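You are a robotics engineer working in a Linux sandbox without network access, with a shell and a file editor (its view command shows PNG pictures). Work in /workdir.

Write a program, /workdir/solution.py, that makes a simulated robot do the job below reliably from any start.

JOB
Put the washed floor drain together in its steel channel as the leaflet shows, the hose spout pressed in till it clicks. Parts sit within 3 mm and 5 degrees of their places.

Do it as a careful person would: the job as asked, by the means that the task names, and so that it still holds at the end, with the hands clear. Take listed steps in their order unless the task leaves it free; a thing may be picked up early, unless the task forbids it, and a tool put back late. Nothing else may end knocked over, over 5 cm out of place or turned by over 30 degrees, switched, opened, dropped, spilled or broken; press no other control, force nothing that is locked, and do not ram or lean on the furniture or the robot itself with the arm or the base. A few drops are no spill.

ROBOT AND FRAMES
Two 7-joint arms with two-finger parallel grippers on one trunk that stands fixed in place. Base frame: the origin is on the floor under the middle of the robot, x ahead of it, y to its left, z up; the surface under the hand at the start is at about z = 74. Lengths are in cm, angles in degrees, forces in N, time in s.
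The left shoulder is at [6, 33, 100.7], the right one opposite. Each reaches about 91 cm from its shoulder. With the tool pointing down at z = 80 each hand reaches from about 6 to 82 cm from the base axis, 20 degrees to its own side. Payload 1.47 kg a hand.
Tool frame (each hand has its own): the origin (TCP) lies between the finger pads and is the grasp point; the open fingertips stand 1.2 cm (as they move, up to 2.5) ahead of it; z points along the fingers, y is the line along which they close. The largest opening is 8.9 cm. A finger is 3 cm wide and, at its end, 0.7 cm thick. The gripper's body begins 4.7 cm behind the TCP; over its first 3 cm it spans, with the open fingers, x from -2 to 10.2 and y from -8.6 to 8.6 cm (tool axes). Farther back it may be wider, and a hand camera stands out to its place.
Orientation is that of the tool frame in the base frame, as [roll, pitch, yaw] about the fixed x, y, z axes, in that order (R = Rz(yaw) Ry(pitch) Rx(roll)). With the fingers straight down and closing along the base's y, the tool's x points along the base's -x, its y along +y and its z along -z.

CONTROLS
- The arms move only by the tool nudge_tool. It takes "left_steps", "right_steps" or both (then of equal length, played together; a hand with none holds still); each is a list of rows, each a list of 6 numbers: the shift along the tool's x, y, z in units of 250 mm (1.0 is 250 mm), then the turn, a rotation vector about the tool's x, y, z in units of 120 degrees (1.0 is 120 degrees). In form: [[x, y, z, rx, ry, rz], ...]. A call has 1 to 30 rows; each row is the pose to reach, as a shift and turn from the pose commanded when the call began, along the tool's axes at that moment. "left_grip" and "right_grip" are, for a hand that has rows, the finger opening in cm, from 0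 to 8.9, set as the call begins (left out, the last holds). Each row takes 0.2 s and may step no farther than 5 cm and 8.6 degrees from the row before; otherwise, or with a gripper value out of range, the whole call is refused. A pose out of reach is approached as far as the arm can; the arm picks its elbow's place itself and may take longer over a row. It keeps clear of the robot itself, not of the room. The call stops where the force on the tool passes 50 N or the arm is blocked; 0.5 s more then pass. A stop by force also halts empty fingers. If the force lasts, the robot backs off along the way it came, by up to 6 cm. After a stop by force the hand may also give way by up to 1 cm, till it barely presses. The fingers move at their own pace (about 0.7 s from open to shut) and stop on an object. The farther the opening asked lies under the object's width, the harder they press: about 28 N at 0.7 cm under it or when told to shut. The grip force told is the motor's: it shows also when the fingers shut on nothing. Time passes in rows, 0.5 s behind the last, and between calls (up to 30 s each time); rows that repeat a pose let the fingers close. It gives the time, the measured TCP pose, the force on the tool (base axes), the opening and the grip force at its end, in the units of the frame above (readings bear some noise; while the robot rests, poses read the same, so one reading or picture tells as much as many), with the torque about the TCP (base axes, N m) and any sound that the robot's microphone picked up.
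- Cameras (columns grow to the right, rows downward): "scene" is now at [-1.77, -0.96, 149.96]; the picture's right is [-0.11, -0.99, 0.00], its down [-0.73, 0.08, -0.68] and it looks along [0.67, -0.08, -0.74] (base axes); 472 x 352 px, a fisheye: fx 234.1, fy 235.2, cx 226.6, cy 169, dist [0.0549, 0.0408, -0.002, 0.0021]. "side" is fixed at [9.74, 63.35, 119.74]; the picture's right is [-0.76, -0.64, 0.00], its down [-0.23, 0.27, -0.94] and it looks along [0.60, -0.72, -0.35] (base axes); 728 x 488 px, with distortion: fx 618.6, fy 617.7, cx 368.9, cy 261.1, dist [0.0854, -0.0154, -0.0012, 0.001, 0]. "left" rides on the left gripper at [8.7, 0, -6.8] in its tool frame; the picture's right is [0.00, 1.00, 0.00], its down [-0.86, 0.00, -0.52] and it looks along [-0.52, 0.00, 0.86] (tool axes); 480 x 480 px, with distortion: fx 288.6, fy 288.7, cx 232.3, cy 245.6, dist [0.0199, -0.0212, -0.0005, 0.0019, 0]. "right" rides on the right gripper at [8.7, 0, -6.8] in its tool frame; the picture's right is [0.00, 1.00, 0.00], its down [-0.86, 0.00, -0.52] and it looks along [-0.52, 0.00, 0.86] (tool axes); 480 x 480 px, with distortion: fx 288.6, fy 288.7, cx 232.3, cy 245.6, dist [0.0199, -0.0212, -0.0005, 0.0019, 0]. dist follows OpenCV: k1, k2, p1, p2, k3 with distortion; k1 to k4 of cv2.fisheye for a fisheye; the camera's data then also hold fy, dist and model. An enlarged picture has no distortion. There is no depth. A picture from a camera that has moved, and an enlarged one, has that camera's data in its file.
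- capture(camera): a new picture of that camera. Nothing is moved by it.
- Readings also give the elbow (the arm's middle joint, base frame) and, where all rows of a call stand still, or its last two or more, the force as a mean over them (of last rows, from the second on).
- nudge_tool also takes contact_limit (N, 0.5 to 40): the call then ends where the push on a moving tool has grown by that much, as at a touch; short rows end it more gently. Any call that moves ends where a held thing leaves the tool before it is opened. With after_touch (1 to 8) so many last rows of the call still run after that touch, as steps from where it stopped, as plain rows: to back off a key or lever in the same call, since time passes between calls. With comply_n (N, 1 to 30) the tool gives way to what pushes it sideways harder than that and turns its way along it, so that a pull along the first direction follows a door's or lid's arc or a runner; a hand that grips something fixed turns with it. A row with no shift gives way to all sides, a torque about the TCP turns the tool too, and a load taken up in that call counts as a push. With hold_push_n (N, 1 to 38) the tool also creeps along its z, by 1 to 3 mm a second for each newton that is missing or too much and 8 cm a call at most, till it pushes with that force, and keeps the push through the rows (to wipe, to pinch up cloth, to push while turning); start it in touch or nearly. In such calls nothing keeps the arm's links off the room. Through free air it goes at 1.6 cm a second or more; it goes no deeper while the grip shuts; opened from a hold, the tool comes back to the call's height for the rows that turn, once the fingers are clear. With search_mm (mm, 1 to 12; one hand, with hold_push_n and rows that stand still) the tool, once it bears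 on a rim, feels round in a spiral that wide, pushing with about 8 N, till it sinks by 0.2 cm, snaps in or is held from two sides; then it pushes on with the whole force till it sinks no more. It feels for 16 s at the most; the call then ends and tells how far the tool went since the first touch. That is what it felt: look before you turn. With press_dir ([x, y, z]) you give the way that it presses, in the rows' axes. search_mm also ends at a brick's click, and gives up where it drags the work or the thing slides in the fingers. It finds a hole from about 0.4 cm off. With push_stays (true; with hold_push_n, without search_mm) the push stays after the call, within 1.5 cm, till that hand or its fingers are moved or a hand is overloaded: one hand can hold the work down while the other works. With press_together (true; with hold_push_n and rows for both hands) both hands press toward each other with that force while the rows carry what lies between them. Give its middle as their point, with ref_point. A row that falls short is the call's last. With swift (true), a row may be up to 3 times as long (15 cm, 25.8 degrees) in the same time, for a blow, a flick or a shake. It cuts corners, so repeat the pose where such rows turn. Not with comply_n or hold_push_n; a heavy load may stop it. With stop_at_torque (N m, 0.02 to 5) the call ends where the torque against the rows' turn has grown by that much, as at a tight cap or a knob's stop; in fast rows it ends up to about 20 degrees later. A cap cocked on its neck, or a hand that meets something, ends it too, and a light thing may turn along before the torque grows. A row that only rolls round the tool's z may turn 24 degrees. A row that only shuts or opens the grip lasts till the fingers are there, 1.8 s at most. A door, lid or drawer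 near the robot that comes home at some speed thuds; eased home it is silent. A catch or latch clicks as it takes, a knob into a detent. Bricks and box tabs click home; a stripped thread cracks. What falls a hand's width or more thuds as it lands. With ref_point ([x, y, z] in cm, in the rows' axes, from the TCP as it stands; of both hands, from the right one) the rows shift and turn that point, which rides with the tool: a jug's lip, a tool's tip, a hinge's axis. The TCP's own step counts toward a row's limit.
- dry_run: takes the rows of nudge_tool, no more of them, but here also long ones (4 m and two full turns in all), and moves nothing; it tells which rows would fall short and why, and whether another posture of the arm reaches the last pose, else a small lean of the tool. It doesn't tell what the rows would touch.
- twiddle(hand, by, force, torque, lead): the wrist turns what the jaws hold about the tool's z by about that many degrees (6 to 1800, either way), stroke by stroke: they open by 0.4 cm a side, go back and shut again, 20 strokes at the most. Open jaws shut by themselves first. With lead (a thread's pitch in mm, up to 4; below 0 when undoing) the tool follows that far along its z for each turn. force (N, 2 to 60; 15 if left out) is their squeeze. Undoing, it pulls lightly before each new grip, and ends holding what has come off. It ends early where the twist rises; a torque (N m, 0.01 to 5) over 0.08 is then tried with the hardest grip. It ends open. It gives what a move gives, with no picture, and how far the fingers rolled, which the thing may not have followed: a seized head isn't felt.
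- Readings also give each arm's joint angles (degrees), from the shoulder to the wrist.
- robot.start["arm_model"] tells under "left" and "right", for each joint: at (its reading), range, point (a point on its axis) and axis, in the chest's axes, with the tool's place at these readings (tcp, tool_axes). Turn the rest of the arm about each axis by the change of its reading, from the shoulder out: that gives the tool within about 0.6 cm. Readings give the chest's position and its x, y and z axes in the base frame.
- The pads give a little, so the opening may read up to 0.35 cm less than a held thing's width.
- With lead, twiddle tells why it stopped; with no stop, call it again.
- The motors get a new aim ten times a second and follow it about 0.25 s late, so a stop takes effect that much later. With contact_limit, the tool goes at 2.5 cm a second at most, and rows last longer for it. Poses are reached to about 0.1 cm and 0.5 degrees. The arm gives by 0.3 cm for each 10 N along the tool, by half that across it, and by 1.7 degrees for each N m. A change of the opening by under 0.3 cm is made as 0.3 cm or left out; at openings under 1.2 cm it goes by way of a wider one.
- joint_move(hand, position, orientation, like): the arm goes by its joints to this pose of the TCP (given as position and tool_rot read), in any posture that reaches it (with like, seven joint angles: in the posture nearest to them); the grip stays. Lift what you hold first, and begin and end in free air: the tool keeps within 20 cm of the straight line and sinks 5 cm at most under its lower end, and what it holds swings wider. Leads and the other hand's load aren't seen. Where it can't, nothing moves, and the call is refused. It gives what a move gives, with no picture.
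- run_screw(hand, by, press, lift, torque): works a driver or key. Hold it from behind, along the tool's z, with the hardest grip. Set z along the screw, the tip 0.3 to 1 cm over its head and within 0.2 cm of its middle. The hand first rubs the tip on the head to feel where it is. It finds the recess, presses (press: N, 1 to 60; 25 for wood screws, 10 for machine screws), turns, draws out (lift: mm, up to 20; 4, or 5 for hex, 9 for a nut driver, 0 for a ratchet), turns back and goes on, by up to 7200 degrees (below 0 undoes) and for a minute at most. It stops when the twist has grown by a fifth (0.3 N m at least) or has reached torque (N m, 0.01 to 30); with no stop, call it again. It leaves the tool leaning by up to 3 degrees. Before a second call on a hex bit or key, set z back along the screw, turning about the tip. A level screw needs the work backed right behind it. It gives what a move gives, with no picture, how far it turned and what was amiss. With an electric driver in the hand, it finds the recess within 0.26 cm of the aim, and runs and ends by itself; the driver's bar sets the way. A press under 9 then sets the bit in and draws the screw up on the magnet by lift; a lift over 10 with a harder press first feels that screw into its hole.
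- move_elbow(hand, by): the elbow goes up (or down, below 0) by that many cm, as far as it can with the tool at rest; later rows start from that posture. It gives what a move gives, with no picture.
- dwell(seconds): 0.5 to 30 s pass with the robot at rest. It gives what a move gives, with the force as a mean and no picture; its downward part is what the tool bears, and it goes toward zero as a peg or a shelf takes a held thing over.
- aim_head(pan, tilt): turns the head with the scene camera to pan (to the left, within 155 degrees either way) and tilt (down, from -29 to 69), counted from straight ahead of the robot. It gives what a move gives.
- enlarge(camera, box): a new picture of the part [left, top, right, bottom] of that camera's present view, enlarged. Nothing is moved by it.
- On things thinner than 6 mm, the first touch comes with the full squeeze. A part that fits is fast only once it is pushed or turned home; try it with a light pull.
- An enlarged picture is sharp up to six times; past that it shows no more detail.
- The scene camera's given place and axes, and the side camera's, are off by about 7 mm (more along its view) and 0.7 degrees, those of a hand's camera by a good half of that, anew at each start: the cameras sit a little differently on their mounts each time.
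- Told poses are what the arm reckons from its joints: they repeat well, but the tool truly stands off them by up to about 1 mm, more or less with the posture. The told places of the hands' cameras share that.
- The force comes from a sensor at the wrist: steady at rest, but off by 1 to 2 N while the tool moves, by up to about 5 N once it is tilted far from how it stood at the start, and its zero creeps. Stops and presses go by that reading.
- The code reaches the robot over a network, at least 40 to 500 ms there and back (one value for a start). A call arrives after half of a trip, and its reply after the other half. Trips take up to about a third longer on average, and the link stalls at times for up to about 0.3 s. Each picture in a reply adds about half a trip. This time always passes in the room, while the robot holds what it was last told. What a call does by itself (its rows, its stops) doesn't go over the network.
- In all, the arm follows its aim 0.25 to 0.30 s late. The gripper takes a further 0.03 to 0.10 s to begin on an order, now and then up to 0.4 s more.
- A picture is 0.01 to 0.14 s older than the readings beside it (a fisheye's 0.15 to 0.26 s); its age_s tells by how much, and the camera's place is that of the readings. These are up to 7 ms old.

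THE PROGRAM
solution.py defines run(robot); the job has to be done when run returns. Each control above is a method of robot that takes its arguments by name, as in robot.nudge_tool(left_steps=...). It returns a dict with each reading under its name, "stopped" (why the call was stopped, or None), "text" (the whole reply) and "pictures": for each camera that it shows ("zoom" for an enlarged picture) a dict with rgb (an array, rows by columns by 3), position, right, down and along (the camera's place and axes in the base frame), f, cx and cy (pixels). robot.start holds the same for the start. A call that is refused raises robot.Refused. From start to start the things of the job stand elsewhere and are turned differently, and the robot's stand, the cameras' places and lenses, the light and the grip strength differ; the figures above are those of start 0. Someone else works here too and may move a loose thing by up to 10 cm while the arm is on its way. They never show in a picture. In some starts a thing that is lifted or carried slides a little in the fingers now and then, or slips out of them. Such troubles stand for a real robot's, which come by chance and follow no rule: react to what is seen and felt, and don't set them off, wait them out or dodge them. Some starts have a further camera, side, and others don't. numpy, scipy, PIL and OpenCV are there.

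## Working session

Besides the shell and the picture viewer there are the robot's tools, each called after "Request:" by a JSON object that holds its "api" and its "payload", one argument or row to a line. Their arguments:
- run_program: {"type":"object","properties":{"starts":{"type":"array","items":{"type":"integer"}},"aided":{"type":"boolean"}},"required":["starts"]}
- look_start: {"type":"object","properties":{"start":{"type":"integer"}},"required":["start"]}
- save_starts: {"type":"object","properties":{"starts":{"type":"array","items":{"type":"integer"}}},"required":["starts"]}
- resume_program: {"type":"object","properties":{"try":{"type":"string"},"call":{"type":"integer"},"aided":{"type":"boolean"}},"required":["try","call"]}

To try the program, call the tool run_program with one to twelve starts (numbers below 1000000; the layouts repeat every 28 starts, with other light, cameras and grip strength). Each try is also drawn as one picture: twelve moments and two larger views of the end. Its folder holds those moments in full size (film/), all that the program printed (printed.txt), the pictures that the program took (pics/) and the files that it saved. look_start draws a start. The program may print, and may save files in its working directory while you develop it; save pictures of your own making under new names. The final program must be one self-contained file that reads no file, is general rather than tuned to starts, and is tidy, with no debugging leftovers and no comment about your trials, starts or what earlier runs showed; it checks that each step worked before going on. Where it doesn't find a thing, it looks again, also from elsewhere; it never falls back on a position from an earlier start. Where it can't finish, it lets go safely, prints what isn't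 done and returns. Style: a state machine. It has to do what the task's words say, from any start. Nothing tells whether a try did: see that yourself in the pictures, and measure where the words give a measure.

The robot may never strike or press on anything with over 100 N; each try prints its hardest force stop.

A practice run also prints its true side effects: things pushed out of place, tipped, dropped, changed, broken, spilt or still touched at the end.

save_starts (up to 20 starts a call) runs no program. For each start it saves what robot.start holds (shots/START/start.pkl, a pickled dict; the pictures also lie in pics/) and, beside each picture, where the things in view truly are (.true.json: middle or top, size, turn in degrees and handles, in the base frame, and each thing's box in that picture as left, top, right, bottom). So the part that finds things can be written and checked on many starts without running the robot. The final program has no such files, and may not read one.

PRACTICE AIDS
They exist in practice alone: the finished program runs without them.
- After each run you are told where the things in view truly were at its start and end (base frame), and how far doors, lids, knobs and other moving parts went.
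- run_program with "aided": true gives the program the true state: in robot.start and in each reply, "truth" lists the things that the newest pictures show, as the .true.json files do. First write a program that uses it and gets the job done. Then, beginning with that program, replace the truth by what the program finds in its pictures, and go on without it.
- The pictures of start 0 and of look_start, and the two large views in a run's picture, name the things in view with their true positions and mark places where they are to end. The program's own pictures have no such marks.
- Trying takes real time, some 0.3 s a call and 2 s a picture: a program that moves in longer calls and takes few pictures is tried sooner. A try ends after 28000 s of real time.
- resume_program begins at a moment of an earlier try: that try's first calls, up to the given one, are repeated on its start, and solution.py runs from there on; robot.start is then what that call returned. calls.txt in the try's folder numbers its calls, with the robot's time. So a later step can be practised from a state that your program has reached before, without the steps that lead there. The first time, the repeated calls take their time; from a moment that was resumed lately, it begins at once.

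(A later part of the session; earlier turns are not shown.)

```bash
cd /workdir; cat dev/src/30_vision.py; cat /tmp/t53.py; cat /tmp/t54.py
```

```text
# ---------------------------------------------------------------- seeing

# Warmth and greenness of each colour, counted from the table's own.
TINTS = {'grey': (-0.24, -0.025), 'blue': (-1.2, 0.08), 'green': (-0.24, 0.56), 'yellow': (0.85, 0.34)}
STEEL_WARMTH = (-0.275, -0.22)
# How far (cm) a fit looks for edges, step by step.
WIDE = (0.8, 0.8, 0.6, 0.6, 0.45, 0.45, 0.3)
COARSE = (0.3, 0.2, 0.2, 0.14, 0.1)
FINE = (0.1, 0.07, 0.05, 0.035, 0.025, 0.025)
# How far a fit may stray from its guess: three shifts (cm), three turns (radians).
ON_TABLE = (1, 1, 0.01, 0.003, 0.003, 0.3)
LEVEL = (1, 1, 0.1, 0.003, 0.003, 0.3)
ROUGHLY_LEVEL = (1, 1, 1, 0.02, 0.02, 0.3)
LOOSE = (1, 1, 1, 0.3, 0.3, 0.3)
IN_HAND = (0.5, 0.15, 0.3, 0.05, 0.3, 0.1)
# The likeness and the edge that a hidden pixel counts with.
UNKNOWN = (0.3, 0, 0)


def ramp(x, low, high):
    return np.clip((x - low) / (high - low), 0, 1)


def doubled(x, y):
    """A direction as a vector of twice its angle, so that opposite directions agree."""
    return np.stack([x * x - y * y, 2 * x * y], -1)


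@dataclass
class Camera:
    """What is learnt about a hand's camera: how it sits on its mount and how the table looks to it."""
    mount: np.ndarray = field(default_factory=lambda: np.eye(4))
    table_tint: np.ndarray = None


class View:
    """A pinhole picture, with the balls of the grippers that may hide things in it."""

    def __init__(self, rgb, told, focus, centre, camera, balls):
        self.rgb, self.told, self.focus, self.centre = rgb, told, focus, np.array(centre, float)
        self.camera, self.balls = camera, balls
        self.size = np.array(rgb.shape[1::-1])
        soft = cv2.GaussianBlur(np.sqrt(rgb.astype(np.float32) + 4) * 16, (0, 0), 0.9)
        self.slopes = [cv2.Scharr(soft, cv2.CV_32F, *d) / 32 for d in ((1, 0), (0, 1))]

    @classmethod
    def of(cls, picture, camera, balls):
        axes = Rotation.from_matrix(np.array([picture[k] for k in ('right', 'down', 'along')], float).T)
        told = pose(axes.as_matrix(), picture['position'])
        return cls(picture['rgb'], told, picture['f'], (picture['cx'], picture['cy']), camera, balls)

    @property
    def T(self):
        return self.told @ self.camera.mount

    @property
    def eye(self):
        return self.T[:3, 3]

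    def project(self, points):
        local = put(inv(self.T), points)
        return local[..., :2] / np.maximum(local[..., 2:], 0.1) * self.focus + self.centre

    def rays(self, pixels):
        flat = (pixels - self.centre) / self.focus
        return unit(np.concatenate([flat, np.ones_like(flat[..., :1])], -1)) @ self.T[:3, :3].T

    def scale(self, point):
        """Pixels to the cm at this point."""
        return self.focus / max(put(inv(self.T), point)[2], 1)

    def shrunk(self, factor):
        size = np.round(self.size * min(factor, 1)).astype(int)
        k = size / self.size
        rgb = cv2.resize(self.rgb, tuple(size), interpolation=cv2.INTER_AREA)
        return View(rgb, self.told, self.focus * k.mean(), (self.centre + 0.5) * k - 0.5, self.camera, self.balls)

    def tint(self):
        """Warmth, greenness and brightness of every pixel."""
        r, g, b = np.moveaxis(np.log(cv2.GaussianBlur(self.rgb.astype(np.float32), (0, 0), 0.7) + 8), -1, 0)
        return np.stack([r - b, g - (r + b) / 2], -1), (r + g + b) / 3

    def likeness(self, colour):
        """How well each pixel matches a colour, from 0 to 1."""
        tint, light = self.tint()
        if colour == 'printed':
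            return ramp(cv2.GaussianBlur(np.abs(light - cv2.medianBlur(light, 5)), (0, 0), 2.5), 0.008, 0.025)
        tint, light = tint - self.camera.table_tint, light - np.percentile(light, 70)
        if colour == 'black':
            return ramp(light, -0.6, -1) * ramp(norm(tint - TINTS['grey'], axis=-1), 0.4, 0.25)
        wanted = np.array(TINTS[colour])
        along = tint @ wanted / (wanted @ wanted)
        across = norm(tint - along[..., None] * wanted, axis=-1)
        if colour == 'grey':
            return ramp(along, 0.3, 0.7) * ramp(along, 2.6, 2) * ramp(across, 0.2, 0.12)
        return ramp(along, 0.25, 0.5) * ramp(across, 0.6 * norm(wanted), 0.4 * norm(wanted))

    def unlike(self, steel):
        """How surely each pixel shows something else than these steel things: it lies beside them, or is bluer."""
        warmth, inside = self.tint()[0][..., 0] - self.camera.table_tint[0], self.covered(steel) & ~self.covered()
        usual = np.clip(np.median(warmth[inside]) if inside.any() else 0, *STEEL_WARMTH)
        return np.where(inside, ramp(usual - warmth, 0.01, 0.04), 1)

    def depth(self, shape, T, rays):
        """The distance to a shape along each ray."""
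        return shape.cast(put(inv(T), self.eye), rays.reshape(-1, 3) @ T[:3, :3]).reshape(rays.shape[:-1])

    def covered(self, things=(), seen=None):
        """Which pixels show a gripper or one of these things, unless the seen thing stands before it."""
        mask = np.zeros(self.rgb.shape[:2], np.uint8)
        for ball in self.balls[put(inv(self.T), self.balls[:, :3])[:, 2] > self.balls[:, 3] + 0.5]:
            centre, radius = self.project(ball[:3]), (1.1 * ball[3] + 0.25) * self.scale(ball[:3])
            cv2.circle(mask, tuple(int(v) for v in centre), int(radius) + 1, 1, -1)
        rays = self.rays(np.stack(np.meshgrid(*[np.arange(1, n, 3) for n in self.size]), -1))
        limit = 1e3
        if seen:
            limit = cv2.erode(np.minimum(self.depth(seen.shape, seen.pose, rays), limit), np.ones((5, 5))) - 0.3
        for thing in things:
            hit = (self.depth(thing.shape, thing.pose, rays) < limit).astype(np.uint8)
            mask |= cv2.dilate(cv2.resize(hit, tuple(self.size), interpolation=cv2.INTER_NEAREST), np.ones((3, 3)))
        return mask > 0

    def outline(self, shape, T, others=None):
        """A shape's edge points, their pixels and the normals there; with others, only those in plain sight."""
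        points, tangents = shape.outline(put(inv(T), self.eye))
        points, tangents = put(T, points), tangents @ T[:3, :3].T
        pixels = self.project(points)
        along = (self.project(points + 0.01 * tangents) - pixels) * 100
        keep = norm(along, axis=1) > 0.3 * self.scale(put(T, shape.middle))
        if others is not None:
            keep &= ((pixels > 4) & (pixels < self.size - 5)).all(1)
            keep[keep] = in_sight(self.eye, points[keep], self.balls, others)
        return points[keep], pixels[keep], unit(along[keep]) @ np.array([[0, 1], [-1, 0]])

    def nearest_edges(self, pixels, normals, blur):
        """The offset to the picture's edges along each normal, and how surely there is one within blur pixels."""
        offsets = np.arange(-int(3 * blur + 3), int(3 * blur + 3) + 1)
        at = (pixels[:, None] + offsets[:, None] * normals[:, None]).astype(np.float32)
        gx, gy = (cv2.remap(slope, at[..., 0], at[..., 1], cv2.INTER_LINEAR) for slope in self.slopes)
        nx, ny = normals.T[..., None, None]
        across, along = norm(gx * nx + gy * ny, axis=2), norm(gy * nx - gx * ny, axis=2)
        before, here, after = across[:, :-2], across[:, 1:-1], across[:, 2:]
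        peak = (here > before) & (here >= after) & (here > 2 * along[:, 1:-1])
        offset = offsets[1:-1] + peak * 0.5 * (before - after) / np.minimum(before - 2 * here + after, -1e-6)
        weight = peak * here ** 2 / (here ** 2 + 16) * np.exp(-0.5 * (offset / blur) ** 2)
        total = weight.sum(1)
        return (weight * offset).sum(1) / (total + 1e-9), total / (total + 0.3)


def in_sight(eye, points, balls, things):
    """Which points are hidden from eye by none of the balls and none of the things."""
    rays, distance = unit(points - eye), norm(points - eye, axis=1)
    away = balls[:, :3] - eye
    away, radius = away[norm(away, axis=1) > balls[:, 3]], balls[norm(away, axis=1) > balls[:, 3], 3]
    along = rays @ away.T
    grazed = (away ** 2).sum(1) - along ** 2 < (radius + 0.08) ** 2
    shown = ~(grazed & (along > 0) & (along < distance[:, None])).any(1)
    for thing in things:
        to = put(thing.pose, thing.shape.middle) - eye
        near = shown & (to @ to - (rays @ to) ** 2 < thing.shape.radius ** 2)
        depth = thing.shape.cast(put(inv(thing.pose), eye), rays[near] @ thing.pose[:3, :3])
        shown[near] = depth > distance[near] - 0.1
    return shown


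def fit(shape, T, views, others=(), spread=ON_TABLE, blurs=COARSE + FINE, axes=np.eye(3), camera=None):
    """Draws a pose onto the edges in the views; returns it and how much of its outline the pictures bear out.

    spread counts along axes. If a camera is given, its mount is fitted along with the pose.
    """
    middle, frame = put(T, shape.middle), np.kron(np.eye(4), axes)
    prior = frame @ np.diag(np.r_[spread, [0.5] * 3, [0.01] * 3] ** -2.0) @ frame.T
    x, now, support = np.zeros(12), T, 0
    mount = camera.mount if camera else None
    for blur in blurs:
        H, g, found = prior.copy(), -prior @ x, []
        for view in views:
            points, pixels, normals = view.outline(shape, now, others)
            if len(points) < 12:
                continue
            sigma = max(0.7, blur * view.scale(middle))
            offset, sure = view.nearest_edges(pixels, normals, sigma)
            local = put(inv(view.T), points)
            push = np.c_[normals, -(normals * local[:, :2]).sum(1) / local[:, 2]] * view.focus / local[:, 2:]
            world = push @ view.T[:3, :3].T
            J = np.c_[world, np.cross(points - middle - x[:3], world), -push, -np.cross(local, push)]
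            J[:, 6:] *= camera is not None
            weight = sure * 20 / max(len(points), 100) / sigma ** 2
            H, g = H + J.T @ (J * weight[:, None]), g + J.T @ (weight * offset)
            found.append(sure)
        x += np.linalg.solve(H, g)
        now = shift(middle) @ twist(x[:6]) @ shift(-middle) @ T
        support = np.concatenate(found).mean() if found else 0
        if camera:
            camera.mount = mount @ twist(x[6:])
    return now, support


def best_fit(shape, guesses, views, others, spread, axes=np.eye(3)):
    """The best of the fits from these guesses, reaching near and far for edges; the first one wins a near tie."""
    fits = [fit(shape, T, views, others, spread, blurs + FINE, axes)
            for T, blurs in product(guesses, (COARSE, WIDE + COARSE))]
    best = max(fits, key=lambda result: result[1])[0]
    fits += [fit(shape, best @ shift(x, 0, 0), views, others, spread, axes=axes) for x in shape.echoes]
    return max(fits, key=lambda result: result[1] + 0.01 * (result is fits[0]))


class Matcher:
    """Slides drawings of one kind of thing over a shrunk view, and scores colour and edges together.

    What the other things cover counts as unknown, unless the thing may lie among them or is seen before them.
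    """

    def __init__(self, view, kind, near, others, seen=None, among=False):
        self.shape = kind.shape
        self.view = view = view.shrunk(np.interp(self.shape.radius, (3, 6, 17), (6, 4.5, 2)) / view.scale(near))
        gx, gy = view.slopes
        edges = doubled(gx, gy).sum(2) / ((gx ** 2 + gy ** 2).sum(2) + 25)[..., None]
        self.maps = np.dstack([view.likeness(kind.colour), cv2.GaussianBlur(edges, (0, 0), 0.6)]).astype(np.float32)
        if self.shape is SPOUT:     # the grate is grey as well, and its slots would pass for the spout's ribs
            unlike = view.unlike([thing for thing in others if thing.shape in (CHANNEL, GRATE)])
            self.maps *= np.dstack([unlike] + 2 * [cv2.dilate(unlike, np.ones((3, 3)))])
        self.maps[view.covered(() if among else others, seen)] = UNKNOWN

    def spots(self, area, count):
        """The points of a grid around which the colour is densest."""
        columns, rows = np.moveaxis(self.view.project(area), -1, 0).astype(np.float32)
        seen = cv2.remap(self.maps[..., 0], columns, rows, cv2.INTER_LINEAR)
        sigma = 0.4 * self.shape.radius / norm(area[0, 1] - area[0, 0])
        heap = cv2.GaussianBlur(seen, (0, 0), sigma) - 0.6 * cv2.GaussianBlur(seen, (0, 0), 2 * sigma)
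        peaks = (heap == cv2.dilate(heap, np.ones((2 * int(sigma) + 1,) * 2))) & (heap > 0.06)
        return area[peaks][np.argsort(-heap[peaks])[:count]]

    def match(self, T, reach):
        """The best score for a level shift within reach of pose T, and the pose that has it."""
        view, middle = self.view, put(T, self.shape.middle)
        pixels = view.project(put(T, self.shape.sparse))
        low, high = np.floor(pixels.min(0)).astype(int) - 6, np.ceil(pixels.max(0)).astype(int) + 7
        if (high - low).max() > 250:
            return 0, T
        grid = np.stack(np.meshgrid(*map(np.arange, low, high)), -1)
        inside = np.isfinite(view.depth(self.shape, T, view.rays(grid))).astype(np.float32)
        ring = cv2.dilate(inside, np.ones((5, 5))) - inside
        drawing = np.zeros(inside.shape + (3,), np.float32)
        drawing[..., 0] = inside / (inside.sum() + 1) - ring / (ring.sum() + 1)
        _, pixels, normals = view.outline(self.shape, T)
        column, row = np.clip(np.round(pixels).astype(int) - low, 0, high - low - 1).T
        np.add.at(drawing[..., 1:], (row, column), 1.5 * doubled(*normals.T) / max(len(row), 1))
        margin = int(reach * view.scale(middle))
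        size = tuple(high - low + 2 * margin)
        window = cv2.warpAffine(self.maps, np.c_[np.eye(2), margin - low], size, borderValue=UNKNOWN)
        _, score, _, best = cv2.minMaxLoc(cv2.matchTemplate(window, drawing, cv2.TM_CCORR))
        ray = view.rays(view.project(middle) + best - margin)
        return score, shift(view.eye + ray * (middle - view.eye)[2] / ray[2] - middle) @ T

    def best(self, poses, reach):
        """The best match for a group of poses."""
        matches = sorted((self.match(T, reach) for T in poses), key=lambda match: -match[0])
        return max((self.match(T, 0.2 * self.shape.radius) for _, T in matches[:3]), key=lambda match: match[0])


def judge(kind, T, views, others=()):
    """How well the views bear out a thing at this pose, by colour and by edges."""
    middle, scores = put(T, kind.shape.middle), []
    for view in views:
        shown = len(view.outline(kind.shape, T, others)[0]) / max(len(view.outline(kind.shape, T)[0]), 1)
        if shown > 0.3:
            support = fit(kind.shape, T, [view], others, LOOSE, FINE)[1] * min(shown / 0.7, 1)
            scores.append(Matcher(view, kind, middle, others, Thing(kind, T)).match(T, 0.5)[0] + support)
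    return np.mean(scores) if scores else 0


def search(kind, view, around, reach, others=(), spread=ON_TABLE, count=4):
    """Poses in which a thing may rest within reach of a point, on the level surface through that point."""
    matcher, grid = Matcher(view, kind, around, others), np.arange(-reach, reach, 0.5)
    area = around + np.stack(np.meshgrid(grid, grid, put(kind.rests[0][0], kind.shape.middle)[2]), -1)[:, :, 0]
    matches = [matcher.best(shift(*spot[:2], around[2]) @ rests, 0.5 * kind.shape.radius)
               for spot, rests in product(matcher.spots(area, count), kind.rests)]
    return [best_fit(kind.shape, [T], [view], others, spread)[0] for score, T in matches if score > 0.45]


def search_tumbled(kind, view, middles, reach, others, count=8):
    """Poses in which a thing may lie anyhow, with its middle near one of these points."""
    matcher = Matcher(view, kind, np.mean(middles, axis=0), others, among=True)
    matches = [matcher.best(shift(middle) @ tumbles, reach) for middle, tumbles in product(middles, kind.tumbles)]
    matches = sorted(matches, key=lambda match: -match[0])[:count]
    return [best_fit(kind.shape, [T], [view], others, LOOSE)[0] for _, T in matches]


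def fit_mount(camera, shape, views, poses):
    """Finds the mount that makes a thing's poses in single views agree; returns its pose."""
    corners = shape.middle + shape.half * list(product(SIDES, repeat=3))
    seen = [put(inv(view.T) @ T, corners) for view, T in zip(views, poses)]

    def misfit(x):
        wanted = put(poses[0] @ twist(x[:6]), corners)
        errors = [put(view.told @ twist(x[6:]), points) - wanted for view, points in zip(views, seen)]
        return np.r_[np.ravel(errors), 0.2 * x[6:9], 10 * x[9:]]

    x = least_squares(misfit, np.zeros(12), loss='soft_l1', f_scale=0.1).x
    camera.mount = twist(x[6:])
    return flattened(poses[0] @ twist(x[:6]))
exec(open('/workdir/dev/bench.py').read())
import re,os
def V(d,cam,bias): return View(d['rgb'],shift(bias-d['before']['hands'][d['hand']]['bias'])@d['told'],d['focus'],d['centre'],cam,d['balls'])
def one(run):
    txt=open(folder(run)+'/log.txt').read()
    blk=re.search(r'^SEAT grate.*?(?=^[A-Z])',txt,re.S|re.M); cal=re.findall(r'^CALIBRATE.*?(?=^[A-Z])',txt,re.S|re.M)
    if not blk or not cal: return
    D=lambda n: pickle.load(open(f'{folder(run)}/v{int(n):03d}.pkl','rb'))
    cds=[D(n) for n in re.findall(r'^    v(\d+)',cal[-1],re.M)]
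    sds=[D(n) for n in re.findall(r'^    v(\d+)',blk.group(0),re.M)]
    job=restore(new_job(run),cds[-1]['after']); C=job.channel.pose; others=job.others(job.channel)
    holder=[d for d in sds if d['before']['hands'][d['hand']]['load']]
    if len(holder)<2: return
    free=[d for d in sds if d['hand']!=holder[0]['hand']][-2:]
    cams={h.name:Camera(h.camera.mount.copy(),h.camera.table_tint) for h in job.hands}
    views={h.name:[V(d,cams[h.name],np.zeros(3)) for d in cds if d['hand']==h.name] for h in job.hands}
    sp=(1,1,1,.005,.005,.3); Ts={};S={}
    for h in job.hands:
        Ts[h.name],S[h.name]=fit(CHANNEL,shift(-h.bias)@C,views[h.name],others,sp,COARSE+FINE,camera=cams[h.name])
    def test():
        b={k:Ts['right'][:3,3]-Ts[k][:3,3] for k in Ts}
        j=restore(new_job(run),free[-1]['after']); o=j.others(j.channel)
        T,_=best_fit(CHANNEL,[j.channel.pose],[V(d,cams[d['hand']],b[d['hand']]) for d in free],o,LEVEL)
        j=restore(new_job(run),holder[1]['after']); o=j.others(j.channel)
        v=V(holder[1],cams[holder[1]['hand']],b[holder[1]['hand']])
        T2,s=best_fit(CHANNEL,[T,j.channel.pose],[v],o,(.05,1,.05,.003,.003,.3),T[:3,:3])
        L=inv(T)@T2
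        return np.r_[L[1,3],heading_of(L),norm(b['left'])]
    a=test(); dh=heading_of(inv(Ts['left'])@Ts['right']); roll0=[rotation_vector(np.eye(4),c.mount)[2] for c in cams.values()]
    for k,s in (('left',.5),('right',-.5)):
        Ts[k],S[k+'2']=fit(CHANNEL,Ts[k]@turn('z',s*dh),views[k],others,sp[:5]+(1e-4,),COARSE+FINE,camera=cams[k])
    b=test()
    print(run,'dh %.2f'%dh,'before',a,'after',b,np.array(list(S.values())),np.array(roll0),np.array([rotation_vector(np.eye(4),c.mount)[2] for c in cams.values()]),flush=True)
    return np.r_[dh,a,b]
from multiprocessing import Pool
runs=[f.split('/')[-2] for f in sorted(glob.glob('/workdir/runs/0[2-6]*/log.txt')) if f.split('/')[-2][:3] in('027','029','039','041','067')]
R=np.array([r for r in Pool(2).map(one,runs,1) if r is not None]); print(np.sqrt((R**2).mean(0)), np.median(np.abs(R),0))
exec(open('/workdir/dev/bench.py').read())
job,v,d=load('067_start55',4); 
job2,v8,d8=load('067_start55',8)
out=[]
for w in (v,v8):
    m=Matcher(w,KINDS['channel'],np.array([62,w.eye[1],74]),job.others())
    out.append(cv2.resize((m.maps[...,0]*255).astype(np.uint8),(480,480)))
    grid=np.arange(-45,45,.5); area=np.array([62,w.eye[1],74])+np.stack(np.meshgrid(grid,grid,5.3),-1)[:,:,0]
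    sp=m.spots(area,6); print(sp)
    for s in sp: 
        sc,T=m.best(shift(*s[:2],74)@KINDS['channel'].rests[0],0.5*CHANNEL.radius); print('  ',sc,T[:3,3],heading_of(T))
    T=shift(41,11.5,74)@turn('z',-10); print('true',m.match(T,2)[0], judge(KINDS['channel'],best_fit(CHANNEL,[T],[w],[],ROUGHLY_LEVEL)[0],[w]))
    t,l=w.tint(); p=w.project(put(T,[(5,0,7.45),(-7,0,7.45),(11,0,7.45)])).astype(int); print([t[y,x]-w.camera.table_tint for x,y in p], w.camera.table_tint)
cv2.imwrite('/tmp/a.png',np.hstack(out))
```

```bash
cd /workdir; cat dev/src/50_hand.py; cat dev/src/10_geometry.py
```

```text
# ---------------------------------------------------------------- the robot

class Trouble(Exception):
    """A step did not work out."""


class Lost(Trouble):
    """The part is not where it should be."""


class Link:
    """The robot's controls, with its latest readings and a count of the clicks it has heard."""

    def __init__(self, robot):
        self.robot, self.reading, self.clicks = robot, dict(robot.start), 0

    def call(self, control, **arguments):
        try:
            reply = getattr(self.robot, control)(**arguments)
        except self.robot.Refused as refusal:
            raise Trouble(f'{control} was refused: {refusal}') from refusal
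        self.reading.update(reply)
        self.clicks += bool(re.search('heard:.*(snap|click)', reply['text']))
        return reply


class Hand:
    """One arm with its gripper and camera, and the part that it holds."""

    def __init__(self, link, name):
        self.link, self.name, self.arm, self.camera = link, name, Arm(link.reading, name), Camera()
        self.bias = np.zeros(3)     # added to its readings, so that both hands agree on where the channel is
        self.lens = View.of(link.reading['pictures'][name], Camera(), None)
        self.lens_pose = inv(self.pose) @ self.lens.told
        self.home = shift(30, 50 * self.arm.side, 108) @ aim(0, 15)
        self.other = self.load = self.grip = None
        self.asked = WIDEST

    def read(self, what):
        return np.array(self.link.reading[f'{self.name}_{what}'], float)

    @property
    def pose(self):
        return shift(self.read('position') + self.bias) @ turn('xyz', self.read('tool_rot'))

    @property
    def posture(self):
        return self.read('joint angles')

    @property
    def width(self):
        return float(self.read('width'))

    @property
    def parked(self):
        return apart(self.pose, self.home)[0] < 3

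    @property
    def balls(self):
        return np.vstack([placed(sweep(self.width), self.pose), self.arm.limbs(self.posture[None])[0]])

    @property
    def load_balls(self):
        """What it holds, as balls in the tool's frame."""
        points = put(inv(self.grip.pose), self.load.shape.sparse) if self.load else np.zeros((0, 3))
        return dots(points, 0.3)

    @property
    def bulk(self):
        return np.vstack([self.balls, placed(self.load_balls, self.pose)])

    def look(self, point=None, radius=None):
        """A picture of the surroundings of a point, or of all that the camera sees."""
        size = self.lens.size.min()
        corner, side = np.zeros(2), size
        if point is not None:
            local = put(inv(self.pose @ self.lens_pose @ self.camera.mount), point)
            depth = max(local[2], 1)
            side = np.clip(2 * radius * self.lens.focus * norm(local) / depth ** 2, size / 5, size)
            corner = np.clip(local[:2] / depth * self.lens.focus + self.lens.centre - side / 2, 0, size - side)
        reply = self.link.call('enlarge', camera=self.name, box=[int(v) for v in (*corner, *(corner + side))])
        view = View.of(reply['pictures']['zoom'], self.camera, np.vstack([self.balls, self.other.balls]))
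        view.told = shift(self.bias) @ view.told
        self.mind_loads()
        return view

    def mind_loads(self):
        """Keeps track of what the hands hold, and notices when it is gone."""
        for hand in (self.other, self):
            part = hand.load
            if part:
                part.pose = hand.pose @ inv(hand.grip.pose)
                if hand.width < hand.asked + 0.2:
                    hand.load = None
                    raise Lost(f'the {part.kind.name} has slipped out of the fingers')

    def play(self, poses, opening=None, **options):
        """Runs through these poses; tells whether it got to the end."""
        if opening is not None:
            options[f'{self.name}_grip'] = self.asked = float(np.clip(opening, 0, WIDEST))
        for chunk in np.array_split(poses, (len(poses) + 29) // 30):
            start = self.pose
            rows = [np.r_[put(inv(start), T[:3, 3]) / 25, rotation_vector(start, T) / 120].tolist() for T in chunk]
            reply = self.link.call('nudge_tool', **{f'{self.name}_steps': rows}, **options)
            options.pop(f'{self.name}_grip', None)
            self.mind_loads()
            if reply['stopped'] or (apart(self.pose, chunk[-1]) > (1, 4)).any():
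                return False
        return True

    def set_fingers(self, opening):
        self.play([self.pose] * 4, opening)

    def take(self, part, grip):
        self.set_fingers(grip.width - 1)
        if not -0.55 < self.width - grip.width < 0.35:
            raise Trouble(f'the fingers closed to {self.width:.1f} cm on the {part.kind.name}')
        self.load, self.grip = part, replace(grip, pose=inv(part.pose) @ self.pose)

    def release(self, opening):
        self.load = None
        self.set_fingers(opening)

    def back_off(self, scene):
        """Gets clear of whatever it was near to, and unwinds an arm that has twisted out of its usual posture."""
        if not self.load and self.read('grip_force') > 2.5:
            self.set_fingers(self.width + LOOSENING)
        if gap(self.bulk, self.other.bulk) < 4 and not self.load:
            self.move(self.pose @ shift(0, 0, -STANDOFF))
        self.lift(scene)
        q, cost = self.arm.solve(shift(0, 0, 9) @ self.pose[None])
        if np.isfinite(cost[0]) and np.abs(q[0] - self.posture).max() > 70 and gap(self.bulk, self.other.bulk) > 15:
            self.rise(9)
            self.swing(self.pose)

    def move(self, goal):
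        """Goes straight to goal through free air; coming off a push, that takes a second go."""
        for _ in range(2):
            if self.play(line(self.pose, goal, 2, 4) + [goal]):
                return
            if self.link.reading['stopped']:
                break
        raise Trouble(f'the {self.name} hand was held up')

    def feel(self, goal, force, step):
        """Goes straight toward goal until the force has grown by so much; tells whether it got there."""
        return self.play(line(self.pose, goal, step, 2), contact_limit=force)

    def push(self, goal, force):
        """Bears toward goal with up to this force; an aim that is left beyond the tool is then taken back to it."""
        self.feel(goal, force, max(0.18, apart(self.pose, goal)[0] / 29))
        if not self.link.reading['stopped']:
            self.play(line(self.pose, shift(self.pose[:3, 3] - goal[:3, 3]) @ self.pose, 3, 2))

    def trim(self, goal):
        """Takes out what is left between the tool and goal."""
        if (apart(self.pose, goal) > (0.07, 0.4)).any():
            self.move(goal)

    def rise(self, height):
        if height > 0.1:
            self.move(shift(0, 0, height) @ self.pose)

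    def lift(self, scene):
        """Rises to the travelling height."""
        self.rise(scene.aloft().table + 1 - (self.bulk[:, 2] - self.bulk[:, 3]).min())

    def swing(self, goal):
        """Goes to goal by its joints, into the posture that the planner reckons with; this takes much free air."""
        angles = Rotation.from_matrix(goal[:3, :3]).as_euler('xyz', degrees=True)
        self.link.call('joint_move', hand=self.name, position=(goal[:3, 3] - self.bias).tolist(),
                       orientation=angles.tolist(), like=self.arm.solve(goal[None])[0][0].tolist())
        self.link.call('dwell', seconds=0.5)
        self.mind_loads()
        if (apart(self.pose, goal) > (1, 4)).any():
            raise Trouble(f'the {self.name} hand did not arrive')

    def raise_elbow(self):
        """Brings the elbow back up if it has drifted aside."""
        q, cost = self.arm.solve(self.pose[None])
        if np.isinf(cost[0]) or norm(self.arm.forward(q)[1][0, 3] - self.read('elbow')) > 5:
            self.link.call('move_elbow', hand=self.name, by=15)
            self.mind_loads()

    def way_to(self, goal, scene, opening=None):
        width = max(self.width, opening or 0)
        return plan_way(self.arm, self.posture, goal, width, self.load_balls, scene, self.other.bulk)

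    def travel(self, goal, scene, opening=None):
        """Goes to goal around everything in the scene; where it falls short, it plans anew."""
        self.lift(scene)
        for _ in range(3):
            way = self.way_to(goal, scene.aloft(), opening)
            if way is None:
                raise Trouble(f'there is no free way for the {self.name} hand')
            rows, stride = [self.pose], (2.2, 4.5) if self.load else (3.2, 6.5)
            for T, following in zip(way, [*way[1:], goal]):
                if (apart(rows[-1], following) > stride).any():
                    rows.append(T)
            for leg in np.array_split(rows[1:] + [goal, goal], len(rows) // 13 + 1):
                arrived, opening = self.play(leg, opening), None
                if 'force' in (self.link.reading['stopped'] or ''):
                    raise Trouble(f'the {self.name} hand met something')
                self.raise_elbow()
                if not arrived:
                    break
            else:
                return
        raise Trouble(f'the {self.name} hand did not arrive')

    def park(self, scene):
        if not self.parked:
            self.travel(self.home, scene)

    def look_at(self, points, scene, earlier=(), margin=2, leans=()):
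        """Goes to where these points show well, at one of these leans if it can, and takes a picture of them."""
        middle = points.mean(0)
        for choice in filter(len, (leans, range(-30, 61, 15))):
            for goal in plan_looks(self, points, scene, earlier, choice):
                if self.way_to(goal, scene) is not None:
                    self.travel(goal, scene)
                    return self.look(middle, norm(points - middle, axis=1).max() + margin)
        raise Trouble(f'the {self.name} hand finds no place to look from')
"""Puts the floor drain together: seal, odour trap, dip tube, hair basket, two combs, grate, spout.

Every thing is known by its shape. The hand cameras find it, a planner chooses hand and grip, and a
state machine takes each part through find, pick, (hand over,) seat, check and press.
Lengths are in cm, angles in degrees, forces in N; a pose is a 4 x 4 matrix.
"""
import re
from dataclasses import dataclass, field, replace
from enum import Enum, auto
from functools import cached_property, lru_cache, partial
from itertools import product

import cv2
import numpy as np
from numpy.linalg import inv, norm
from scipy.optimize import least_squares
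from scipy.spatial import cKDTree
from scipy.spatial.distance import cdist
from scipy.spatial.transform import Rotation

# ---------------------------------------------------------------- geometry

UP = np.array([0.0, 0.0, 1.0])
SIDES = (-1, 1)


def pose(R=np.eye(3), p=(0, 0, 0)):
    T = np.eye(4)
    T[:3, :3], T[:3, 3] = R, p
    return T


def shift(*p):
    return pose(p=np.ravel(p))


def turn(axis, angle):
    return pose(Rotation.from_euler(axis, angle, degrees=True).as_matrix())


def twist(v):
    """The pose that shifts by v[:3] and turns by the rotation vector v[3:] (radians)."""
    return pose(Rotation.from_rotvec(v[3:]).as_matrix(), v[:3])


def put(T, points):
    """Points in the frame that T is given in; T may be a stack of poses."""
    points = np.asarray(points, float)
    origin = T[..., :3, 3] if points.ndim == 1 else T[..., None, :3, 3]
    return points @ np.swapaxes(T[..., :3, :3], -1, -2) + origin


def unit(v):
    return v / np.maximum(norm(v, axis=-1, keepdims=True), 1e-9)


def angle_between(a, b):
    return np.degrees(np.arccos(np.clip((unit(a) * unit(b)).sum(-1), -1, 1)))


def rotation_vector(A, B):
    """The turn from pose A to pose B, in degrees about A's axes."""
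    return Rotation.from_matrix(A[:3, :3].T @ B[:3, :3]).as_rotvec(degrees=True)


def apart(A, B):
    """The distance and the angle between two poses."""
    return np.array([norm(A[:3, 3] - B[:3, 3]), norm(rotation_vector(A, B))])


def heading_of(T):
    return np.degrees(np.arctan2(T[1, 0], T[0, 0]))


def flattened(T):
    """A pose with its tilt taken out."""
    return shift(T[:3, 3]) @ turn('z', heading_of(T))


def line(A, B, step, angle):
    """Poses on the straight way from A to B, at most step and angle apart; A is left out."""
    move, spin = B[:3, 3] - A[:3, 3], np.radians(rotation_vector(A, B))
    count = int((apart(A, B) / (step, angle)).max()) + 1
    return [shift(move * t) @ A @ twist(np.r_[0, 0, 0, spin * t]) for t in np.arange(1, count + 1) / count]


@lru_cache(None)
def aim(heading, lean=0):
    """A tool that points down with its camera toward heading, the fingers leaning that way too."""
    return turn('z', heading) @ turn('y', -lean) @ turn('x', 180)


def steps(a, b, spacing):
    return np.linspace(a, b, int(np.ceil(np.max(np.abs(np.subtract(b, a))) / spacing)) + 1)


# ---------------------------------------------------------------- shapes

def block(x, y, z0, z1, at=(0, 0), bore=0):
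    return at[0] - x, at[1] - y, z0, at[0] + x, at[1] + y, z1, bore


def rectangle(x, y, z, at=(0, 0)):
    corners = [(at[0] + a * x, at[1] + b * y, z) for a, b in ((-1, -1), (1, -1), (1, 1), (-1, 1))]
    return list(zip(corners, corners[1:] + corners[:1]))


def uprights(x, y, z0, z1, at=(0, 0)):
    return [(a, (*a[:2], z1)) for a, _ in rectangle(x, y, z0, at)]


class Shape:
    """A body made of a (radius, height) profile turned about z and of blocks.

    lines are its straight edges; echoes are the shifts along x at which these nearly match themselves.
    """

    def __init__(self, profile=(), blocks=(), lines=(), spacing=0.25, echoes=()):
        self.echoes = echoes
        profile = np.array(profile, float).reshape(-1, 2)
        self.segments = np.c_[profile[:-1], profile[1:]]
        self.blocks = np.array(blocks, float).reshape(-1, 7)
        self.cloud = np.vstack(list(self._surface(spacing)))
        self.tree = cKDTree(self.cloud)
        self.middle, self.half = (self.cloud.min(0) + self.cloud.max(0)) / 2, np.ptp(self.cloud, axis=0) / 2
        self.radius = norm(self.cloud - self.middle, axis=1).max()
        self.sparse = self.cloud[np.unique(np.round(self.cloud / 0.8), axis=0, return_index=True)[1]]
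        a = np.radians(np.arange(0, 360, 7.5))
        edges = [(np.c_[r * np.cos(a), r * np.sin(a), z + 0 * a], np.c_[-np.sin(a), np.cos(a), 0 * a])
                 for r, z in np.unique(profile, axis=0) if r > 0]
        edges += [self._line(*ends, 1.75 * spacing) for ends in np.array(lines, float)]
        self.edges = [np.vstack(column) for column in zip(*edges)]

    def _surface(self, spacing):
        for r0, z0, r1, z1 in self.segments:
            for r, z in steps((r0, z0), (r1, z1), spacing):
                a = np.linspace(0, 2 * np.pi, int(2 * np.pi * r / spacing) + 1, endpoint=False)
                yield np.c_[r * np.cos(a), r * np.sin(a), z + 0 * a]
        for b in self.blocks:
            grid = np.stack(np.meshgrid(*[steps(b[i], b[i + 3], spacing) for i in range(3)]), -1).reshape(-1, 3)
            yield grid[((grid == b[:3]) | (grid == b[3:6])).any(1) & (norm(grid[:, :2], axis=1) >= b[6])]

    @staticmethod
    def _line(a, b, spacing):
        n = max(2, int(norm(b - a) / spacing))
        return a + (np.arange(n)[:, None] + 0.5) / n * (b - a), np.tile(unit(b - a), (n, 1))

    def outline(self, eye):
        """The edge points that show from eye, with their tangents."""
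        edges = [self.edges]
        for r0, z0, r1, z1 in self.segments:
            if z1 - z0 > 0.35:
                grazing = (r0 + (r1 - r0) / (z1 - z0) * (eye[2] - z0)) / max(norm(eye[:2]), 1e-6)
                for side in SIDES if abs(grazing) < 1 else ():
                    a = np.arctan2(eye[1], eye[0]) + side * np.arccos(grazing)
                    ends = np.array([(r * np.cos(a), r * np.sin(a), z) for r, z in ((r0, z0), (r1, z1))])
                    edges.append(self._line(*ends, 0.25))
        points, tangents = (np.vstack(column) for column in zip(*edges))
        shown = self.cast(eye, unit(points - eye)) > norm(points - eye, axis=1) - 0.08
        return points[shown], tangents[shown]

    def room(self, centres, radii, limit):
        """How far each ball stays from the surface, told up to limit."""
        room = np.full(radii.shape, float(limit))
        near = (np.abs(centres - self.middle) - self.half).max(-1) < radii + limit
        for group in (near & (radii < 1.05), near & (radii >= 1.05)):
            if group.any():
                distance = self.tree.query(centres[group], distance_upper_bound=radii[group].max() + limit, eps=0.03)[0]
                room[group] = np.minimum(distance - radii[group], limit)
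        return room

    def cast(self, eye, rays):
        """How far each ray from eye goes till it meets the body."""
        (x, y, z), (u, v, w) = eye, rays.T[..., None]
        r0, z0, r1, z1 = self.segments.T
        flat = np.abs(z1 - z0) < 1e-3
        with np.errstate(all='ignore'):
            t = (z0[flat] - z) / w
            r = np.hypot(x + t * u, y + t * v)
            hits = [np.where((r - r0[flat]) * (r - r1[flat]) <= 0, t, -1)]
            slope = ((r1 - r0) / (z1 - z0))[~flat]
            r = r0[~flat] + slope * (z - z0[~flat])
            a, b, c = u * u + v * v - (slope * w) ** 2, x * u + y * v - r * slope * w, x * x + y * y - r * r
            for side in SIDES:
                t = (side * np.sqrt(b * b - a * c) - b) / a
                hits.append(np.where((z + t * w - z0[~flat]) * (z + t * w - z1[~flat]) <= 0, t, -1))
            near, far = -np.inf, np.inf
            for i, d in enumerate((u, v, w)):
                t0, t1 = (self.blocks[:, i] - eye[i]) / d, (self.blocks[:, i + 3] - eye[i]) / d
                near, far = np.maximum(near, np.minimum(t0, t1)), np.minimum(far, np.maximum(t0, t1))
            hits.append(np.where((near < far) & (np.hypot(x + near * u, y + near * v) >= self.blocks[:, 6]), near, -1))
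        hits = np.hstack(hits)
        return np.where(hits > 0, hits, np.inf).min(1)


def channel_shape():
    lines = (rectangle(15, 6, 10.65) + rectangle(15, 6, 7.05) + uprights(15, 6, 7.05, 10.65)
             + rectangle(14.85, 5.85, 10.65) + rectangle(14.6, 5.6, 10.35) + rectangle(13.75, 5.6, 7.45))
    blocks = [block(15, 6, 7.05, 7.45, bore=4.8)]
    for s in SIDES:
        blocks += [block(15, 0.075, 7.05, 10.65, (0, s * 5.925)), block(15, 0.2, 7.05, 10.35, (0, s * 5.8)),
                   block(0.075, 6, 7.05, 10.65, (s * 14.925, 0)), block(0.2, 6, 7.05, 10.35, (s * 14.8, 0)),
                   block(0.625, 6, 7.05, 9.95, (s * 14.375, 0))]
        lines += [((s * x, -5.6, 9.95), (s * x, 5.6, 9.95)) for x in (13.75, 14.6)]
    for s, t in product(SIDES, SIDES):
        blocks += [block(0.4, 0.4, 0, 7.05, (s * 12.5, t * 4.7)), block(1.15, 1.15, 0, 0.8, (s * 12.5, t * 4.7))]
        for side in SIDES:
            inner, outer = s * 8.8 + side * 0.745, s * 8.8 + side * 1.03
            lines += [((inner, t * 5.1, 7.45), (inner, t * 5.1, 9.35)), ((outer, t * 5.1, 7.45), (outer, t * 5.1, 9.6))]
    sump = [(2.85, 4.85), (2.85, 0.75), (2.45, 0.75), (2.45, 5.1), (2.6, 5.25), (4.8, 5.25), (4.8, 7.45)]
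    return Shape([(5.2, 7.05), (5.2, 4.85)] + sump, blocks, lines)


def comb_shape():
    blocks = [block(0.7, 5.55, 0, 0.28), block(0.7, 1, 0, 2.25)]
    lines = (rectangle(0.7, 5.55, 0) + uprights(0.7, 5.55, 0, 2.05)
             + rectangle(0.7, 1, 2.25) + uprights(0.7, 1, 0.28, 2.25))
    for s in SIDES:
        blocks.append(block(0.7, 0.175, 0, 2.05, (0, s * 5.375)))
        lines += rectangle(0.7, 0.175, 2.05, (0, s * 5.375))
        for x in (-0.7, 0.7):
            lines += [((x, s, 0.28), (x, s * 5.2, 0.28)), ((x, s * 5.2, 0.28), (x, s * 5.2, 2.05))]
        blocks += [block(0.13, 0.13, 0, 1.95, (0, s * (1.5 + 0.64 * i))) for i in range(6)]
    return Shape((), blocks, lines)


def grate_shape():
    lines = rectangle(14.52, 5.52, 0.3) + rectangle(14.52, 5.52, 0)
    for s, t, i, edge in product(SIDES, SIDES, range(10), (-0.21, 0.21)):
        x = s * (3.2 + 1.05 * i) + edge
        lines.append(((x, t * 1.7, 0.3), (x, t * 3.2, 0.3)))
    collar = [(2, 0.3), (2, 1.9), (1.9, 2), (1.65, 2), (1.5, 1.85), (1.5, 0)]
    return Shape(collar, [block(14.52, 5.52, 0, 0.3, bore=1.5)], lines, echoes=(-2.1, -1.05, 1.05, 2.1))


CHANNEL, COMB, GRATE = channel_shape(), comb_shape(), grate_shape()
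SEAL = Shape([(2.1, 0), (2.3, 0), (2.4, 0.1), (2.4, 1.6), (2.9, 1.6), (2.9, 2.3), (2.8, 2.4), (2.3, 2.4), (2.1, 2.2),
              (2.1, 0)])
TRAP = Shape([(0, 0), (1.9, 0), (2.05, 0.15), (2.05, 4.4), (2.7, 4.4), (2.7, 5.16), (2.6, 5.26), (1.96, 5.26),
              (1.76, 5.06), (1.76, 0.3), (0, 0.3)])
TUBE = Shape([(0.9, 0), (1.2, 0), (1.2, 2.3), (1.7, 3.2), (1.7, 4), (2.6, 4), (2.6, 4.7), (2.5, 4.8), (1.7, 4.8),
              (1.5, 4.6), (1.5, 3.2), (0.9, 2.3), (0.9, 0)])
BASKET = Shape([(0, 0), (1.45, 0), (1.45, 0.75), (2.7, 0.75), (2.7, 1.8), (2.46, 1.8), (2.46, 0.93), (1.2, 0.93),
                (1.2, 0.2), (0.38, 0.2), (0.38, 1.72), (0.7, 1.72), (0.7, 2.6), (0.6, 2.7), (0, 2.7)])
SPOUT = Shape([(0.9, 0), (1.3, 0), (1.45, 0.15), (1.45, 1.2), (2.1, 1.2), (2.1, 1.9), (1.9, 2.1), (1.55, 2.1),
               (1.45, 3.3), (1.3, 4.5), (1.15, 5.7), (0.9, 5.7), (0.9, 0)])
LEAFLET = Shape((), [block(14.85, 21, -0.3, 0)], rectangle(14.85, 21, 0), spacing=0.6)
```

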